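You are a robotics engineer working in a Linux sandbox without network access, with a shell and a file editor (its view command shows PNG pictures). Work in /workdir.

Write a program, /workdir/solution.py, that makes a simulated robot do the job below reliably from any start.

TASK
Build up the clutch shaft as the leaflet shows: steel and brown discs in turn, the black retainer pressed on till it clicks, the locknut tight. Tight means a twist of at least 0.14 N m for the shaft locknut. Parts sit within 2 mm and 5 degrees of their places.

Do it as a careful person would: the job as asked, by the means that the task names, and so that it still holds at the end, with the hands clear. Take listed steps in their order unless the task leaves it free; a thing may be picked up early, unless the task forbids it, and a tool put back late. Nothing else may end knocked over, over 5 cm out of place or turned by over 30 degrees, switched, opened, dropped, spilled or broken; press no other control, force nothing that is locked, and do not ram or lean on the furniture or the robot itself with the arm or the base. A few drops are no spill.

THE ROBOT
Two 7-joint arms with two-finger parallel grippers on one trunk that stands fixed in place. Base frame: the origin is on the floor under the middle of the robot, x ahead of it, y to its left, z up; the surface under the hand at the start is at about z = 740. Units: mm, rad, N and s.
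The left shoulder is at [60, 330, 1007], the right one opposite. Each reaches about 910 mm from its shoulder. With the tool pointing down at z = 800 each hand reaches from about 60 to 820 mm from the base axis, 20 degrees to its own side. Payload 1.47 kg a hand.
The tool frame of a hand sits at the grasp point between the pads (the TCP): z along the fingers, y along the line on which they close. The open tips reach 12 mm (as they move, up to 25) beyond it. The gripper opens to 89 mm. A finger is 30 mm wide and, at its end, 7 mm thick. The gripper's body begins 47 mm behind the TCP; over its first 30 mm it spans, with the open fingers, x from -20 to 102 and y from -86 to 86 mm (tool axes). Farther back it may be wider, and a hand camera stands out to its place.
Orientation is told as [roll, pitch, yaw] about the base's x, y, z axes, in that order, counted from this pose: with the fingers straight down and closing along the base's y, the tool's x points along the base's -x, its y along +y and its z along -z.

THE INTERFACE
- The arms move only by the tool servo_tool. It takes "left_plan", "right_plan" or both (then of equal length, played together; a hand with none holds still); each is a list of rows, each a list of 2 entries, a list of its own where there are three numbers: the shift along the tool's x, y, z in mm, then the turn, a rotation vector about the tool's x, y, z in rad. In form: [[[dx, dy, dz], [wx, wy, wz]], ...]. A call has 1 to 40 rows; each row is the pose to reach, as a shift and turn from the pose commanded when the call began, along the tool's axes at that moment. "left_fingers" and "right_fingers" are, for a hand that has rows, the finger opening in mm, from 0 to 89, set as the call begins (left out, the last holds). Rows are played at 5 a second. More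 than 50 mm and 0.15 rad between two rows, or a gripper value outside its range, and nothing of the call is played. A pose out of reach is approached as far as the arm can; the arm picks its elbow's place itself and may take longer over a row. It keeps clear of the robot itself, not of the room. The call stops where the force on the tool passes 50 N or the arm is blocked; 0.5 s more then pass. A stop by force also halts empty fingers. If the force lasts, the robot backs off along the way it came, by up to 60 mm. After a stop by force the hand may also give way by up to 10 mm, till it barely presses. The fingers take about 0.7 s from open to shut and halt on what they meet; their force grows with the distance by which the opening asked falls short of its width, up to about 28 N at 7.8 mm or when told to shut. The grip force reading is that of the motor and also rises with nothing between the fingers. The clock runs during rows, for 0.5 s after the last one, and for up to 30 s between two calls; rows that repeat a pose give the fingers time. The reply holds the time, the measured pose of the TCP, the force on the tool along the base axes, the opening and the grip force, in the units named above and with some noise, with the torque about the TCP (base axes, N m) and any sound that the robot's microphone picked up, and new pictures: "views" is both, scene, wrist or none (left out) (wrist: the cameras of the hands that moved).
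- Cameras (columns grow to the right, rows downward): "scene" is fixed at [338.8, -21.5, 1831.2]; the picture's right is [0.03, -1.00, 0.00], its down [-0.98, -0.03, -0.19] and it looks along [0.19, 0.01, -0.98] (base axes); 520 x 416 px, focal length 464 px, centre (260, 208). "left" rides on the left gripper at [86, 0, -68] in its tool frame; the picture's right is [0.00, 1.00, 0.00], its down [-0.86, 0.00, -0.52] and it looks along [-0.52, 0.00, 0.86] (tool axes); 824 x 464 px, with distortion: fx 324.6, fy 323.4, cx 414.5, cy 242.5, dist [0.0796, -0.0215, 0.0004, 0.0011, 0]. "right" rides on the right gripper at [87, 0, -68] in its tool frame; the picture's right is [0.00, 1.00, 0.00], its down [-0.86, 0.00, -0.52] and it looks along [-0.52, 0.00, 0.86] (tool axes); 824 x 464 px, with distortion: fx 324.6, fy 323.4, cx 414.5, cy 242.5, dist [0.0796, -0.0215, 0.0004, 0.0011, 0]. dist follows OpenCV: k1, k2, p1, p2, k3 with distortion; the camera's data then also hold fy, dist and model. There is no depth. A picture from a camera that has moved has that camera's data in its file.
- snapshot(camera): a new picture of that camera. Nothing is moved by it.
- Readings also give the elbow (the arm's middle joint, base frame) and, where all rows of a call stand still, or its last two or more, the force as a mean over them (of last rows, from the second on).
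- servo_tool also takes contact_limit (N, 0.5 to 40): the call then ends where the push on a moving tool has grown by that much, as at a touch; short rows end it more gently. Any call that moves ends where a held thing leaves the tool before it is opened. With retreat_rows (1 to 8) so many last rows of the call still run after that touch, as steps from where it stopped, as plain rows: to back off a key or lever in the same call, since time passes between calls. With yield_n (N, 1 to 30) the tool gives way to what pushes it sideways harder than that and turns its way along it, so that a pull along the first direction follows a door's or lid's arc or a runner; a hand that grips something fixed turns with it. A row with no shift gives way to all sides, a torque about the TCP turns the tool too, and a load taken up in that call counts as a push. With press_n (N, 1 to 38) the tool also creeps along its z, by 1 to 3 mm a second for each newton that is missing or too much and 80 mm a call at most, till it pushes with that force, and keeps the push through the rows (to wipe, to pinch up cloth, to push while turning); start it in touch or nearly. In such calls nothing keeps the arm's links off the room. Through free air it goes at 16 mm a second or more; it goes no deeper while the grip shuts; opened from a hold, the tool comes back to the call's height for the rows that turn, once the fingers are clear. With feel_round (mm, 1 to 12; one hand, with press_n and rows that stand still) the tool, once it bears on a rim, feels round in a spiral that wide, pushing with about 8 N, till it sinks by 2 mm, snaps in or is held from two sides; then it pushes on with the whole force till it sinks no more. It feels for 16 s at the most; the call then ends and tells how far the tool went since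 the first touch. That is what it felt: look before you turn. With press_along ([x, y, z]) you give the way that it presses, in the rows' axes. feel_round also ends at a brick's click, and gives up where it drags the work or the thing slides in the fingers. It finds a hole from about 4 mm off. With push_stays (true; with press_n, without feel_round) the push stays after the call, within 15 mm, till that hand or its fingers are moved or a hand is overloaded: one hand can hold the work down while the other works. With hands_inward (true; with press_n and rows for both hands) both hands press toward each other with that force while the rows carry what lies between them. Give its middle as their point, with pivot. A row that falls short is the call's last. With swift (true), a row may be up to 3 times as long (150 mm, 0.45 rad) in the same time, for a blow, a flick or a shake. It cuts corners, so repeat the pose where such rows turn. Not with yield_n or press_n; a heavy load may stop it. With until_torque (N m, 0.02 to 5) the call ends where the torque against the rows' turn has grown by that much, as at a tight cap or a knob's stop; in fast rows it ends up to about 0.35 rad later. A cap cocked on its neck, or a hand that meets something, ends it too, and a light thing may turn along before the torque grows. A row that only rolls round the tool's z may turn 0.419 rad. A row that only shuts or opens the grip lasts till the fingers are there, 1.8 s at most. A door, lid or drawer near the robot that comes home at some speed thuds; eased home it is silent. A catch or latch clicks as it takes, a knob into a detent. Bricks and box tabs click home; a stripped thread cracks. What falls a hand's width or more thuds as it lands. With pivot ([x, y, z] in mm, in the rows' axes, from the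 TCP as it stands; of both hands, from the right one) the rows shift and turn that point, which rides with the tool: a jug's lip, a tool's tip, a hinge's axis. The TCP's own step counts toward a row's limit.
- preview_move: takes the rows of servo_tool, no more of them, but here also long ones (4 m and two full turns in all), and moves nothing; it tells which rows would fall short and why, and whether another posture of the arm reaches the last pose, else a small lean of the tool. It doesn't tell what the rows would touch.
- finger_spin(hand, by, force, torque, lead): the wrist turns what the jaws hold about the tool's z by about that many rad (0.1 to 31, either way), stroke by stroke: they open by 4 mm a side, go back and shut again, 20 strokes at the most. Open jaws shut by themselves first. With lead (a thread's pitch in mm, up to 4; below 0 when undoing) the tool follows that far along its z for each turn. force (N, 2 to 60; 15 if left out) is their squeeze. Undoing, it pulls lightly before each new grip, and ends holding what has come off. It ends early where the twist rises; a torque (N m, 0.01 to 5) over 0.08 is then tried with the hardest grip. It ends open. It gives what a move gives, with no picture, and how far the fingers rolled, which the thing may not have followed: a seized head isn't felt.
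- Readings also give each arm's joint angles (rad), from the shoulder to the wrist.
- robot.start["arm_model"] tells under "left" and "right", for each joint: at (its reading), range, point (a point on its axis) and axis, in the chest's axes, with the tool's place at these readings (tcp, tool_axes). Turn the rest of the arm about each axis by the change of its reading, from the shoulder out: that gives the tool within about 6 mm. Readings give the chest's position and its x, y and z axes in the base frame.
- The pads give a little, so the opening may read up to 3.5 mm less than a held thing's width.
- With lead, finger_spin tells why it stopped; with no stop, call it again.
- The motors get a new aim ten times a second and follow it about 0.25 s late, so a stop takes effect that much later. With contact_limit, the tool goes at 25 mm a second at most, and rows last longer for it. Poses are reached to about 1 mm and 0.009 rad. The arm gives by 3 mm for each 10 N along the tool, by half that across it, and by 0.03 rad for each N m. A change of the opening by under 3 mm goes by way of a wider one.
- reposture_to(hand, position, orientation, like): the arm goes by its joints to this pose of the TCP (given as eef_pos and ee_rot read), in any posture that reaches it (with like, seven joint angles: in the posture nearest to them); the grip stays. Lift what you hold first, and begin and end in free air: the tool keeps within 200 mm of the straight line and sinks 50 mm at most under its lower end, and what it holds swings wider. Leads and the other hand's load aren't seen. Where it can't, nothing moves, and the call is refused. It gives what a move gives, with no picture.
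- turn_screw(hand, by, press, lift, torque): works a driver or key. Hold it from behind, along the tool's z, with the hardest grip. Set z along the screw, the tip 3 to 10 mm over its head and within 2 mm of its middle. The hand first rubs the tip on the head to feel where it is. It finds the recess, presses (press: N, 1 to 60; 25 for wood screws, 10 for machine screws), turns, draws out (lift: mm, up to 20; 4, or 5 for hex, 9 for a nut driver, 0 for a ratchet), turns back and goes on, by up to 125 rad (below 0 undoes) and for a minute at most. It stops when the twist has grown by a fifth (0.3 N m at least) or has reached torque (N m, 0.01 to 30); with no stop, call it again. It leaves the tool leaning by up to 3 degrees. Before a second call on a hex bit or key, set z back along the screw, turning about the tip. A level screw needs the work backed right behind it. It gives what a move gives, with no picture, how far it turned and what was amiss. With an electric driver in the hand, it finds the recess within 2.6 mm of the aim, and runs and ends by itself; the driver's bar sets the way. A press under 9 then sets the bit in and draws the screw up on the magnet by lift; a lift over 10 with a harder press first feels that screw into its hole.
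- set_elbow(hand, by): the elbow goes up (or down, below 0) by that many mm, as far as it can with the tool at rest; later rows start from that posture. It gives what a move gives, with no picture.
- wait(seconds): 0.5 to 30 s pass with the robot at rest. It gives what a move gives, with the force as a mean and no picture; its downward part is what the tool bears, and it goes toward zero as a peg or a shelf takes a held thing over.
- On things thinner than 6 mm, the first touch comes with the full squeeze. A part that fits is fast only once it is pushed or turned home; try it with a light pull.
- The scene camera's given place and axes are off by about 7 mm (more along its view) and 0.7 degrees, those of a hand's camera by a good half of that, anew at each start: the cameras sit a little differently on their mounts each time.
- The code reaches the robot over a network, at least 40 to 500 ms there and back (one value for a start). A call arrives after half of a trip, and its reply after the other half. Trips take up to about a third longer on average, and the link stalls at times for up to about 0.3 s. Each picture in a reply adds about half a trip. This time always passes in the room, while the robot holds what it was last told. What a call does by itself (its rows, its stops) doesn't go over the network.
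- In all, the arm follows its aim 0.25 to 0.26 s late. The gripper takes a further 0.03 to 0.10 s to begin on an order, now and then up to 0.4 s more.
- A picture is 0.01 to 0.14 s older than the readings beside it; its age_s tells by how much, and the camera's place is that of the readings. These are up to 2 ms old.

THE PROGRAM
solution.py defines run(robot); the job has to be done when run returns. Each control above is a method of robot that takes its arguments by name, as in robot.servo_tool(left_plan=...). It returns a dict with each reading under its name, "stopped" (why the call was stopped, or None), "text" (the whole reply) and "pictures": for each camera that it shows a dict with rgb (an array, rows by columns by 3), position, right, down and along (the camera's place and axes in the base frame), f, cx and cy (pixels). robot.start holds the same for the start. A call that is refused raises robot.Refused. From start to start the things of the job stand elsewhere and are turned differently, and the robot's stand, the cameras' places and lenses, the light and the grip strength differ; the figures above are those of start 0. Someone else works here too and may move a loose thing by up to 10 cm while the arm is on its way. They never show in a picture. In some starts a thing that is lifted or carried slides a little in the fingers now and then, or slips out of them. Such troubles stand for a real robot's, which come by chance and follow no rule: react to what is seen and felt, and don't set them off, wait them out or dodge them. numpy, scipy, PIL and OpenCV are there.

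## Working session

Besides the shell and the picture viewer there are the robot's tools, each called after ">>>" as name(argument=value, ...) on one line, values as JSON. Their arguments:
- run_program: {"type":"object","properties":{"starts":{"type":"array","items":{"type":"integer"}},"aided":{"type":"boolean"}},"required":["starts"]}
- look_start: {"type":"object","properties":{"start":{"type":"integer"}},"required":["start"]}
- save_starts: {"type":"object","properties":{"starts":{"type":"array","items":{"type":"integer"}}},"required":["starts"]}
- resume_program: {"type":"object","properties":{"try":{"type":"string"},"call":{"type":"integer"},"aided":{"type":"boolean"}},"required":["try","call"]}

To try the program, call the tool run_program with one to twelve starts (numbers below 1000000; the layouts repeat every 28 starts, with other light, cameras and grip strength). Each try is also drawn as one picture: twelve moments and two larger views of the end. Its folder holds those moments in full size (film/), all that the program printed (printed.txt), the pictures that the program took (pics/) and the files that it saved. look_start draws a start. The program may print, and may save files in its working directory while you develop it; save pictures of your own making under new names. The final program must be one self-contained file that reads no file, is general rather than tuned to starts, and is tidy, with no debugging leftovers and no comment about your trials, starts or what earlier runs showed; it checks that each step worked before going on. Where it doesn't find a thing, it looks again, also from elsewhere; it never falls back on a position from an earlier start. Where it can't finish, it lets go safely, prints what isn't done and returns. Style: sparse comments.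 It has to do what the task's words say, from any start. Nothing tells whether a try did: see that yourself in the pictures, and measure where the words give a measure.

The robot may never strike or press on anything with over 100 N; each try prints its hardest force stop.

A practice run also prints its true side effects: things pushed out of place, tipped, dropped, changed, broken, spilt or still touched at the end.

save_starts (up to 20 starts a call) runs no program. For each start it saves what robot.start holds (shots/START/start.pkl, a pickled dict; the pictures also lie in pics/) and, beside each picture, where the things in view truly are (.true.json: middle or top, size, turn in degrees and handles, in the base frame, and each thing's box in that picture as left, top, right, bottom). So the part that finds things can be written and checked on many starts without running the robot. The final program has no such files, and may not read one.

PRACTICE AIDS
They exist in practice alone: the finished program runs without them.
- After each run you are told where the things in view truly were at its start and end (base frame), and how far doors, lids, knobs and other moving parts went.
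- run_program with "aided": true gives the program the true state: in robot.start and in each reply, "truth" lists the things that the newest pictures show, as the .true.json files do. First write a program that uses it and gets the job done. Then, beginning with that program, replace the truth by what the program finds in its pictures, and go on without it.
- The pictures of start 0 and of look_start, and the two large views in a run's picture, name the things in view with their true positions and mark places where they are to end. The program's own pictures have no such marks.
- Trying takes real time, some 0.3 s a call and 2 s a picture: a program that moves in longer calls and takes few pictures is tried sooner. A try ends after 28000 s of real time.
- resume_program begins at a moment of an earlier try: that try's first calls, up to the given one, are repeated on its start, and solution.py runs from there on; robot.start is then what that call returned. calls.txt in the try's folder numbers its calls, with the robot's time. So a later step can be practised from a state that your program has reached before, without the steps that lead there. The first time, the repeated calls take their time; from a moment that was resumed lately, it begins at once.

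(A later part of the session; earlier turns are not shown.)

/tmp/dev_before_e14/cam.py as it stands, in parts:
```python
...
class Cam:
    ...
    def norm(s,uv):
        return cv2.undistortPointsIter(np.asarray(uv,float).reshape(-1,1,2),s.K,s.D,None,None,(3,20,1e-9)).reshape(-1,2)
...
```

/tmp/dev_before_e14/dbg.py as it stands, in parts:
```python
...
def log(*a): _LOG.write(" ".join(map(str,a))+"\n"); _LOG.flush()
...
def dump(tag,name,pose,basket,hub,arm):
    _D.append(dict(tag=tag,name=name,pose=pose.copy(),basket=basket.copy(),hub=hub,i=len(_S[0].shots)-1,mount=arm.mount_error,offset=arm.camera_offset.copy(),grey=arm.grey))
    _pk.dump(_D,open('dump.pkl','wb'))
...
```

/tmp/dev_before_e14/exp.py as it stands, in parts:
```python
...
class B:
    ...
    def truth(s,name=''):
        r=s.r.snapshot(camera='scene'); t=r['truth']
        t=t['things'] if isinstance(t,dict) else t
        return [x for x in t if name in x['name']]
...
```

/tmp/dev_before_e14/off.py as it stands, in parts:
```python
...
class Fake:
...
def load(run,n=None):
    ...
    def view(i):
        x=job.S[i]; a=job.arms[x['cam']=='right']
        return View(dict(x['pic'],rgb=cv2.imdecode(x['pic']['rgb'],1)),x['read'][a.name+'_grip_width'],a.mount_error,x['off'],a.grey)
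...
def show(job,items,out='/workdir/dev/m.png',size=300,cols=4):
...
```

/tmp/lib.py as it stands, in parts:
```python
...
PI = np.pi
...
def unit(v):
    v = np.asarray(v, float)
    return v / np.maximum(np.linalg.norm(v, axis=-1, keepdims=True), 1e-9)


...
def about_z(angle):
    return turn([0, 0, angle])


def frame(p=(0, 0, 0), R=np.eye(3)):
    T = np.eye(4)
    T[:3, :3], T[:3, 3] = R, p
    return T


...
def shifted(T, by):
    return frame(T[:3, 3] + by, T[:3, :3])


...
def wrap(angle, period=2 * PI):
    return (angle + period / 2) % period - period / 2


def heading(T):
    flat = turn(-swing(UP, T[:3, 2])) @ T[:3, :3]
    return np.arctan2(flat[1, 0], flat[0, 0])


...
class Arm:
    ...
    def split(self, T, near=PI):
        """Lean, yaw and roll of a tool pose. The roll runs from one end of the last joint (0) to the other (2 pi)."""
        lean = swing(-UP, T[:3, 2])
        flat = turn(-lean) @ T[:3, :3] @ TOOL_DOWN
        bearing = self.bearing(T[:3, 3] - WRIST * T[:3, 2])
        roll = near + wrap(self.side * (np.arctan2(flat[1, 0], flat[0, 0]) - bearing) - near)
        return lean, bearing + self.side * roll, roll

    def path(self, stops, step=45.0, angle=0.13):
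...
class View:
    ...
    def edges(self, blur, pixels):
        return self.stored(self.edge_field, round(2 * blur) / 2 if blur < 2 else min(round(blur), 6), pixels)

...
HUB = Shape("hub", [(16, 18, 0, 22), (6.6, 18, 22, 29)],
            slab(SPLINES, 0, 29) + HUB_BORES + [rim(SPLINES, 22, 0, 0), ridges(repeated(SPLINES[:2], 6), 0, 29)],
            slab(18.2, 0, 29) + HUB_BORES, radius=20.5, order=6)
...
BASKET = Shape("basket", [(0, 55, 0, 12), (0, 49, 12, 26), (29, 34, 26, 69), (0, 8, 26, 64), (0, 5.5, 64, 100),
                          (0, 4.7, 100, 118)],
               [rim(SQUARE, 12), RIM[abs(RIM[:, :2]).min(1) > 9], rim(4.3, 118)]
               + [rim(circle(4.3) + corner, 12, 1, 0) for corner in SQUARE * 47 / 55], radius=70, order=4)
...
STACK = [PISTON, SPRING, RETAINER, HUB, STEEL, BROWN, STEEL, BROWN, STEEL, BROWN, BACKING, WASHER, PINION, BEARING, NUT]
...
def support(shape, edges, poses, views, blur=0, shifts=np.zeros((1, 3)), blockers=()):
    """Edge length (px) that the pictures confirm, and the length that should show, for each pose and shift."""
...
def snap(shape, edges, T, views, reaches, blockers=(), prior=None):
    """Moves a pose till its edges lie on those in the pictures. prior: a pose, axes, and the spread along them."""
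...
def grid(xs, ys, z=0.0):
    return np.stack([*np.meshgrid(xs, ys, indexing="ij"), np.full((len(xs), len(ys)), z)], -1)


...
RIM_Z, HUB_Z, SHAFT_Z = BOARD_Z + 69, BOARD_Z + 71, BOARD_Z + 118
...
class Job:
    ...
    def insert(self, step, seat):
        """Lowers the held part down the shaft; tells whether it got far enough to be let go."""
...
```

```bash
cd /workdir/dev; cat > t_mis3.py <<'E'
from off import *
import sys
def near(r,s): steps=np.arange(-r,r+0.01,s); return grid(steps,steps).reshape(-1,3)
def fit(view,basket,blockers,E):
    blockers=[*blockers,(BASKET.rings,basket)]
    poses=np.array([frame([*basket[:2,3],HUB_Z-HUB.height/2],about_z(a)) for a in np.arange(0,PI/3,0.05)])
    shifts=near(3,0.6)
    found,exp=support(HUB,E,poses,[view],0.35,shifts,blockers)
    k,n=np.unravel_index(found.argmax(),found.shape); start=shifted(poses[k],shifts[n])
    T=snap(HUB,E,start,[view],(0.8,0.6,0.4),blockers,(start,np.eye(3),[0.5,0.5,0.01,1e-4,1e-4,0.2]))
    f,e=support(HUB,E,T[None],[view],0,blockers=blockers)
    return T,float(f[0,0]/(e[0,0]+1))
def mis(view,shape,pose,B,H,E):
    guess=view.tool@pose
    disc = snap(shape, shape.edges, guess, [view], (0.7, 0.5, 0.4), [(BASKET.rings[3:], B)],(guess, view.tool[:3, :3], [1, 1, 0.05, 0.01, 0.01, 0.01]))
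    bl=[(shape.rings, disc), (BASKET.rings, B)]
    hub = snap(HUB, E, H, [view], (0.8, 0.6, 0.4), bl,(H, np.eye(3), [0.5, 0.5, 0.01, 1e-4, 1e-4, 1e-3]))
    return (hub-disc)[:2,3],(H-disc)[:2,3]
ES=[HUB.edges[HUB.edges[:,2]>4],HUB.edges[HUB.edges[:,2]>14]]
rows=[]; kinds=[]
for run in sys.argv[1:]:
    job=load(run)
    for d in pickle.load(open(f'/workdir/runs/{run}/dump.pkl','rb')):
        if 'disc' not in d['name']: continue
        shape=[s for s in STACK if s.name==d['name']][0]
        if d['tag']=='hand': hand=d; H=None; continue
        v=job.view(d['i'])
        if H is None:
            hv=job.view(hand['i']); H=[fit(hv,d['basket'],[(shape.rings,hv.tool@d['pose'])],E) for E in ES]
        tr=[t for t in job.S[d['i']]['truth'] if 'size' in t and np.linalg.norm((np.array(t['centre'])-d['basket'][:3,3])[:2])<8]
        g=lambda k:[np.array(t['centre']) for t in tr if k in t['name']]
        disc=[np.array(t['centre']) for t in tr if 'disc' in t['name'] and t['centre'][2]>820]
        if not disc or not g('hub') or not g('basket'): continue
        th=(g('hub')[0]-disc[0])[:2]; ty=np.radians([t['yaw'] for t in tr if 'hub' in t['name']][0])
        w=unit((v.eye-d['basket'][:3,3])[:2]); R=np.array([w,[-w[1],w[0]]]); row=[]
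        for (T,m),E in zip(H,ES):
            o=mis(v,shape,d['pose'],d['basket'],T,E); row+=[*R@(o[1]-th),*R@(o[0]-th),np.degrees(wrap(heading(T)-ty,PI/3))/3,m]
        row=np.array(row); rows.append(row); kinds.append(d['name'])
        if np.abs(row).max()>1.2: print(run,d['i'],d['name'][:5],row)
rows=np.array(rows); print(len(rows),'min m',rows[:,[5,11]].min(0))
for k in set(kinds): r=rows[np.array(kinds)==k]; print(k,len(r),r.mean(0),'\n',r.std(0))
E
OMP_NUM_THREADS=1 python t_mis3.py 035_start60 033_start60 033_start59 033_start78 033_start83 029_start57 029_start61 029_start68 029_start71 2>&1 | tail -40
```

```text
035_start60 7 brown [ 1.37  0.19  0.9  -0.09 -0.08  0.59  1.37  0.19  0.9  -0.08 -0.08  0.59]
035_start60 8 brown [ 1.29  0.09  0.88 -0.1  -0.08  0.59  1.29  0.09  0.82  0.05 -0.08  0.59]
035_start60 9 brown [ 1.55  0.51  1.15 -0.03 -0.08  0.59  1.55  0.51  1.15 -0.02 -0.08  0.59]
035_start60 18 brown [-1.21 -0.08 -0.84 -0.32 -0.34  0.61 -1.21 -0.08 -0.85 -0.34 -0.34  0.61]
035_start60 84 steel [ 1.22  0.17  0.65  0.17 -0.57  0.62  1.22  0.17  0.65  0.16 -0.57  0.62]
033_start59 109 backi [-2.27  0.24 -3.27  0.1  -0.62  0.51 -2.27  0.24 -3.27  0.11 -0.62  0.51]
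033_start59 110 backi [-2.37  0.42 -3.37  0.1  -0.62  0.51 -2.37  0.42 -3.37  0.1  -0.62  0.51]
033_start59 111 backi [-1.89  0.66 -3.08  0.1  -0.62  0.51 -1.89  0.66 -3.08  0.1  -0.62  0.51]
033_start83 59 steel [1.27 0.26 0.61 0.18 0.14 0.56 1.27 0.26 0.61 0.18 0.14 0.56]
033_start83 64 brown [ 1.26  0.45  0.16  0.66 -0.15  0.74  1.26  0.45  0.17  0.66 -0.15  0.74]
033_start83 78 brown [ 1.24 -0.42  0.4  -0.39 -0.14  0.66  1.24 -0.42  0.4  -0.39 -0.14  0.66]
033_start83 79 brown [ 1.36 -0.61  0.35 -0.34 -0.14  0.66  1.36 -0.61  0.35 -0.34 -0.14  0.66]
029_start57 90 backi [ 1.3  -0.12  1.01 -0.    0.04  0.63  1.3  -0.12  1.01 -0.    0.04  0.63]
029_start68 83 backi [ 1.24 -0.04  0.55 -0.12  0.26  0.48  1.24 -0.04  0.55 -0.12  0.26  0.48]
029_start68 84 backi [ 1.35 -1.07  0.7  -0.96  0.26  0.48  1.35 -1.07  0.7  -0.96  0.26  0.48]
150 min m [0.4 0.4]
steel disc 58 [ 0.42  0.24  0.01  0.19 -0.3   0.59  0.42  0.24  0.01  0.19 -0.3   0.59] 
 [0.45 0.42 0.45 0.42 0.42 0.06 0.45 0.42 0.45 0.42 0.42 0.06]
brown disc 71 [ 0.42  0.1  -0.03  0.06 -0.06  0.65  0.42  0.1  -0.03  0.06 -0.06  0.65] 
 [0.5  0.37 0.48 0.39 0.2  0.05 0.5  0.37 0.48 0.39 0.2  0.05]
backing disc 21 [ 0.21  0.16 -0.31  0.1  -0.11  0.54  0.21  0.16 -0.31  0.1  -0.11  0.54] 
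 [1.06 0.53 1.25 0.49 0.44 0.07 1.06 0.53 1.25 0.49 0.44 0.07]
```

```bash
cd /workdir/dev; grep -B3 -A12 "pic 108" ../runs/033_start59/log.txt | cut -c1-190; cat > /tmp/s.py <<'E'
import sys; sys.path.insert(0,'/workdir/dev')
from off import *
job=load('033_start59'); D={d['i']:d for d in pickle.load(open('/workdir/runs/033_start59/dump.pkl','rb'))}
t=job.truth(108,HUB)[0]; T=frame([*t['centre'][:2],808.5],about_z(np.radians(t['yaw'])))
show(job,[(108,HUB,T),(109,HUB,T)],size=560,cols=2)
E
python /tmp/s.py
```

```text
      #727 1267s l servo [732.5, 286.0, 782.6] [-0.001, 0.003, 1.581] F [-0.4, 0.7, 1.3] w 68.2 28.0 q [-0.17  0.96  0.37 -0.35 -1.33] 
      #728 1269s l servo [732.3, 285.4, 832.9] [0.0, 0.003, 1.583] F [0.7, -0.1, -0.6] w 68.2 27.5 q [-0.17  0.89  0.39 -0.33 -1.34] 
      #730 1274s l servo [555.8, 79.5, 902.9] [0.0, -0.003, 1.574] F [-0.2, 0.2, -1.0] w 68.2 27.9 q [-0.03  0.4   0.57 -0.25 -0.93] 
      #731 pic 108 left
  in hand 1 [0.59 0.69 0.36 0.69] moved [-0.01  0.    0.   -0.06  0.27  2.24] backing disc [555.61  79.43 883.17] tilt 1 yaw 1 m 0.69 | err [-0.39  0.43  0.17] true tilt 0 dyaw 0.9
  hover basket [555.16  78.74 811.  ] tilt 0 yaw 0 m 0.56 | err [ 0.16 -1.26  0.  ] true tilt 0 dyaw 0.1
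  hover hub [555.36  80.11 808.5 ] tilt 0 yaw -91 m 0.39 | err [ 0.36  0.11 -0.5 ] true tilt 0 dyaw -0.1
      #733 1276s l servo [556.0, 81.5, 895.2] [0.0, -0.015, 1.559] F [-0.8, 0.6, -0.2] w 68.2 27.9 q [-0.02  0.41  0.56 -0.27 -0.94] 
      #734 1282s l servo [555.3, 81.4, 845.1] [0.0, -0.015, 1.559] F [0.0, 0.4, -0.7] w 68.2 28.3 q [-0.    0.48  0.53 -0.32 -0.9 ] 
      #735 pic 109 left
  hover hub [554.86  78.54 808.5 ] tilt 0 yaw -86 m 0.06 | err [-0.14 -1.46 -0.5 ] true tilt 0 dyaw 4.8
   basket [-0.17 -0.49] hub [-0.23 -0.6 ] was [ 0.17 -0.5 ]
   misfit [-0.2  -0.54] 0.2
      #736 1283s l servo [554.4, 80.6, 845.1] [-0.002, -0.015, 1.559] F [0.5, 0.8, -1.2] w 68.2 28.1 q [-0.    0.48  0.53 -0.32 -0.9 ] 
      #737 1285s l servo [555.9, 80.8, 844.8] [-0.002, -0.015, 1.559] F [0.2, -0.1, -1.3] w 68.2 27.7 q [ 0.    0.48  0.53 -0.32 -0.9 ] 
      #738 1286s l servo [554.5, 80.8, 844.7] [0.0, -0.015, 1.559] F [0.4, -0.8, -0.7] w 68.2 28.0 q [-0.    0.48  0.53 -0.32 -0.9 ] 
```

View /workdir/dev/m.png

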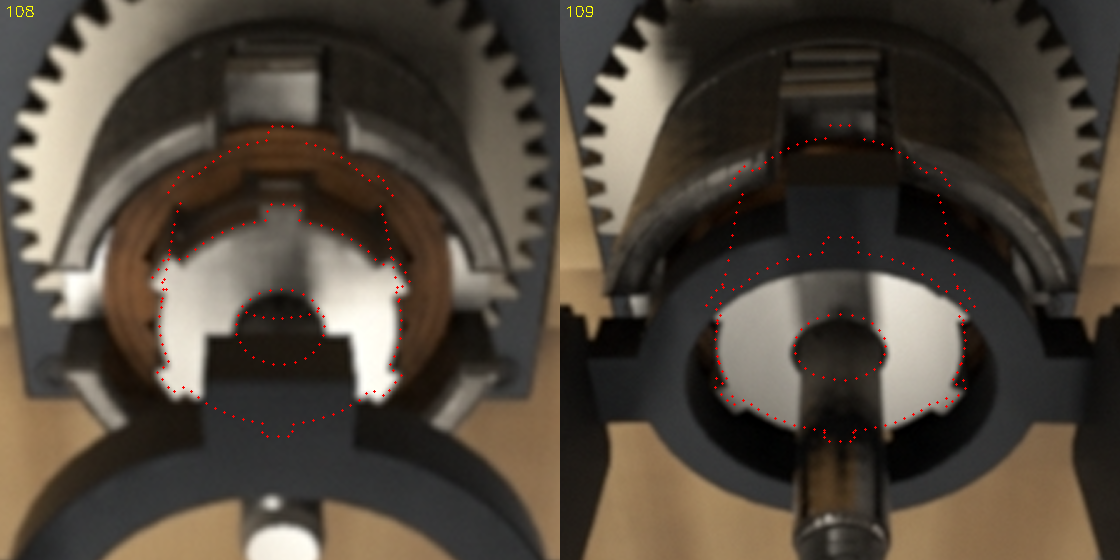

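```bash
cd /workdir; grep -h "in hand" runs/029*/log.txt runs/033*/log.txt runs/02[4-8]*/log.txt | grep -v "in hand 0" | sed 's/true tilt/tt/' | cut -c10-190 | sort -k13,13 | head -70; grep -B14 "pic 108" runs/033_start59/log.txt | head -12| cut -c1-190
```

```text
 3 [0.51 0.6  0.56 0.6 ] moved [ 0.04  0.02  0.03 -4.25  0.14  1.62] hub [ 806.12 -389.81  793.29] tilt 3 yaw 7 m 0.60 | err [-1.88 -1.81 -3.71] tt 0 dyaw -1.6
 1 [0.4  0.5  0.19 0.36] moved [ 0.01  0.03  0.   -0.36  0.13  0.35] brown disc [553.9  -20.53 883.55] tilt 2 yaw 69 m 0.50 | err [-0.1  -0.53 -0.45] tt 2 dyaw -0.0
 1 [0.46 0.53 0.24 0.19] moved [ 0.01  0.    0.   -0.63  0.36  0.42] brown disc [ 554.58 -120.43  883.01] tilt 1 yaw 8 m 0.53 | err [-0.42 -0.43  0.01] tt 0 dyaw -0.1
 1 [0.37 0.45 0.42 0.14] moved [ 0.02  0.    0.   -0.99  0.73  1.08] hub [602.42  76.37 896.55] tilt 1 yaw -31 m 0.45 | err [-0.58 -1.63 -0.45] tt 0 dyaw -2.0
 1 [0.23 0.27 0.22 0.12] moved [ 0.07  0.01 -0.04  0.86 -1.31  1.12] hub [583.77 129.64 811.33] tilt 175 yaw 112 m 0.27 | err [-0.23 -1.36 -1.67] tt 180 dyaw -3.6
 2 [0.42 0.57 0.63 0.57] moved [ 0.12  0.02  0.1  -4.19  0.93  2.16] hub [ 806.83 -388.56  793.7 ] tilt 9 yaw 8 m 0.63 | err [-1.17 -2.56 -4.3 ] tt 0 dyaw -1.0
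 1 [0.49 0.61 0.21 0.41] moved [ 0.03  0.01 -0.01 -2.7  -0.02  2.74] retainer [629.33 267.99 797.85] tilt 43 yaw -180 m 0.61 | err [ 0.33  0.99 -3.15] tt 43
 2 [0.69 0.79 0.8  0.43] moved [ 0.03 -0.    0.   -1.83  0.28  3.37] bearing [557.73  80.78 882.53] tilt 1 yaw 45 m 0.80 | err [ 0.73  0.78 -0.47] tt 0
 3 [0.57 0.68 0.4  0.68] moved [ 0.06  0.    0.   -4.02  0.08  4.42] retainer [478.99 177.6  802.24] tilt 3 yaw -0 m 0.68 | err [-3.01 -2.4  -4.76] tt 180
 1 [0.6  0.7  0.7  0.44] moved [ 0.07  0.01  0.   -4.56  0.02  4.48] retainer [543.54 156.44 799.6 ] tilt 4 yaw -0 m 0.70 | err [-2.46 -3.56 -5.4 ] tt 0
 3 [0.46 0.51 0.44 0.54] moved [ 0.01 -0.    0.   -4.91  1.15  4.95] washer [ 710.4  -349.23  797.78] tilt 0 yaw 0 m 0.54 | err [-0.6  -4.23 -5.22] tt 1
 1 [0.46 0.55 0.51 0.31] moved [ 0.02  0.   -0.   -5.22  0.11  5.09] retainer [668.13 182.01 802.43] tilt 35 yaw -161 m 0.55 | err [-1.87  0.01 -6.57] tt 39
 1 [0.38 0.46 0.27 0.45] moved [ 0.08 -0.02  0.   -5.42  0.73  5.47] retainer [638.18 -58.07 799.62] tilt 5 yaw 65 m 0.46 | err [-3.82 -4.07 -6.38] tt 1
 2 [0.5  0.59 0.61 0.35] moved [ 0.07 -0.    0.   -5.61  0.91  5.49] retainer [ 693.12 -118.59  800.2 ] tilt 4 yaw 0 m 0.61 | err [-3.88 -3.59 -5.8 ] tt 0
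 2 [0.5  0.56 0.57 0.37] moved [ 0.08  0.01  0.   -5.48  0.49  5.64] retainer [555.65 -25.15 879.93] tilt 4 yaw 15 m 0.57 | err [ 0.65 -5.15 -6.07] tt 0
 1 [0.39 0.45 0.31 0.45] moved [ 0.06  0.    0.02 -7.03  0.38  5.71] piston [725.67 -36.47 804.86] tilt 3 yaw 0 m 0.45 | err [-4.33 -2.47 -7.14] tt 0
 1 [0.52 0.59 0.38 0.59] moved [ 0.1   0.01  0.   -5.48  0.58  6.13] retainer [589.32 148.27 799.87] tilt 6 yaw -0 m 0.59 | err [ 0.32  5.27 -6.13] tt 0
 3 [0.48 0.54 0.34 0.57] moved [ 0.11 -0.01  0.01 -6.63  0.31  6.57] retainer [636.74  20.01 799.16] tilt 6 yaw 99 m 0.57 | err [-6.26  1.01 -6.84] tt 0
 2 [0.52 0.6  0.6  0.58] moved [ 0.13 -0.    0.01  3.62  0.32 -4.77] locknut [ 562.17 -207.01  813.45] tilt 8 yaw 23 m 0.60 | err [1.17 0.99 4.45] tt 0 dyaw 3.2
 1 [0.4  0.53 0.29 0.31] moved [-0.   -0.01  0.   -0.88  0.15 -0.6 ] brown disc [604.61  79.06 883.93] tilt 0 yaw 35 m 0.53 | err [0.61 0.06 0.93] tt 0 dyaw -0.6
 1 [0.59 0.69 0.36 0.69] moved [-0.01  0.    0.   -0.06  0.27  2.24] backing disc [555.61  79.43 883.17] tilt 1 yaw 1 m 0.69 | err [-0.39  0.43  0.17] tt 0 dyaw 0.9
 1 [0.27 0.35 0.17 0.22] moved [-0.17  0.04 -0.01  4.02  0.05 -1.15] brown disc [608.58  79.76 886.02] tilt 10 yaw 77 m 0.35 | err [1.58 0.76 1.02] tt 12 dyaw -4.9
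 1 [0.36 0.52 0.17 0.47] moved [-0.03 -0.03 -0.   -0.81  0.48 -0.64] brown disc [554.73  78.46 884.1 ] tilt 3 yaw 68 m 0.52 | err [-0.27 -0.54  0.1 ] tt 3 dyaw 0.6
 1 [0.39 0.5  0.18 0.31] moved [0.01 0.   0.   0.48 0.42 0.33] brown disc [553.99  79.45 884.02] tilt 1 yaw 69 m 0.50 | err [-0.01 -0.55  0.02] tt 0 dyaw -0.4
 3 [0.48 0.62 0.42 0.62] moved [-0.09 -0.    0.   -0.74  0.19  1.17] piston [ 554.38 -118.4   891.66] tilt 5 yaw -45 m 0.62 | err [-0.62 -0.4  -2.34] tt 2
 3 [0.55 0.48 0.48 0.68] moved [-0.1  -0.    0.    4.69 -0.1  -6.65] spring [ 701.65 -201.99  816.23] tilt 5 yaw 0 m 0.68 | err [2.65 0.01 6.23] tt 0
      #718 pic 106 left
  close backing disc [732.95 285.42 763.67] tilt 1 yaw 0 m 0.77 | err [-0.05  0.42 -1.33] true tilt 0 dyaw 0.1
  plan left 0.0 True 82.4 [ 0.    0.   -1.    0.    0.   17.74]
      #719 1250s l servo [675.4, 279.7, 981.0] [0.001, 0.005, -2.042] F [0.7, 0.0, 0.7] w 88.8 0.0 q [ 0.74  0.76 -1.08  0.66  0.84] 
      #720 1253s l repos [675.2, 278.7, 979.2] [-0.002, 0.002, -2.041] F [-0.1, -0.7, -0.3] w 88.8 0.0 q [ 0.09  0.52 -0.01  0.    1.18] 
      #722 1259s l servo [732.6, 285.3, 827.8] [-0.002, 0.003, 1.581] F [-0.2, 0.3, -0.2] w 82.1 0.0 q [-0.17  0.9   0.39 -0.33 -1.33] 
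      #723 pic 107 left
  before backing disc [732.88 285.67 764.97] tilt 0 yaw 0 m 0.76 | err [-0.12  0.67 -0.03] true tilt 0 dyaw 0.4
      #724 1261s l servo [732.9, 285.5, 804.8] [0.0, 0.002, 1.581] F [0.9, 0.1, -1.2] w 82.1 0.0 q [-0.17  0.93  0.38 -0.34 -1.33] 
      #725 1264s l servo [733.3, 285.6, 783.6] [-0.002, 0.004, 1.574] F [0.4, 0.2, 1.1] w 82.1 0.1 q [-0.17  0.96  0.38 -0.35 -1.33] 
      #726 1265s l servo [732.5, 286.1, 782.4] [0.0, 0.003, 1.581] F [0.2, 0.1, 0.3] w 82.1 0.0 q [-0.17  0.96  0.37 -0.35 -1.33] 
      #727 1267s l servo [732.5, 286.0, 782.6] [-0.001, 0.003, 1.581] F [-0.4, 0.7, 1.3] w 68.2 28.0 q [-0.17  0.96  0.37 -0.35 -1.33] 
```

```bash
cd /workdir; python - <<'E'
import re,glob,numpy as np
np.set_printoptions(precision=2,suppress=True,linewidth=200)
rows={}
for f in sorted(glob.glob('runs/029*/log.txt')+glob.glob('runs/033*/log.txt')+glob.glob('runs/02[4-6]*/log.txt')):
    for l in open(f):
        m=re.search(r'in hand (\d) \[(.*?)\] moved \[(.*?)\] (.*?) \[(.*?)\] tilt (\d+).*err \[(.*?)\]',l)
        if m:
            z=float(m.group(5).split()[2])
            if z<860: continue
            mv=np.array(m.group(3).split(),float); e=np.array(m.group(7).split(),float); ms=np.array(m.group(2).split(),float)
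            d=mv[3]+0.98*mv[5]; truez=mv[5]+e[2]
            rows.setdefault(m.group(4),[]).append((d,truez,mv[5],ms[1:].max()/ms[0]))
for k,v in rows.items():
    v=np.array(v); print(k,len(v),'d mean/std',v[:,0].mean().round(2),v[:,0].std().round(2),'truez',v[:,1].mean().round(2),v[:,1].std().round(2))
    for r in v:
        if abs(r[0])>1.3 or abs(r[1])>1.2: print('    d,truez,fitz,ratio',r)
E
```

```text
piston 15 d mean/std 0.09 0.27 truez -0.13 0.45
spring 14 d mean/std -0.3 0.33 truez -0.16 0.35
retainer 13 d mean/std -0.41 0.72 truez -0.12 0.35
    d,truez,fitz,ratio [-1.36 -0.29 -0.02  0.94]
    d,truez,fitz,ratio [-1.34  0.07 -0.    1.02]
hub 12 d mean/std -0.22 0.37 truez 0.06 0.39
steel disc 34 d mean/std -0.29 0.5 truez -0.15 0.41
    d,truez,fitz,ratio [-1.35 -0.65 -0.14  1.  ]
brown disc 33 d mean/std -0.29 0.75 truez 0.02 0.41
    d,truez,fitz,ratio [-1.47  0.33 -0.6   1.32]
    d,truez,fitz,ratio [ 2.89 -0.13 -1.15  1.3 ]
    d,truez,fitz,ratio [-1.42 -0.56 -0.18  1.16]
    d,truez,fitz,ratio [-1.44 -0.54 -0.64  1.44]
backing disc 10 d mean/std 0.06 0.86 truez -0.08 0.99
    d,truez,fitz,ratio [-1.51 -1.78 -0.16  1.01]
    d,truez,fitz,ratio [2.14 2.41 2.24 1.17]
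washer 10 d mean/std -0.55 0.49 truez -0.35 0.39
    d,truez,fitz,ratio [-1.26 -1.37  0.    1.  ]
pinion 10 d mean/std -0.46 0.31 truez -0.3 0.53
bearing 10 d mean/std -0.05 0.62 truez 0.19 0.94
    d,truez,fitz,ratio [1.47 2.9  3.37 1.16]
locknut 9 d mean/std -0.12 0.75 truez -0.03 0.17
    d,truez,fitz,ratio [ 1.66 -0.08  0.01  0.91]
```

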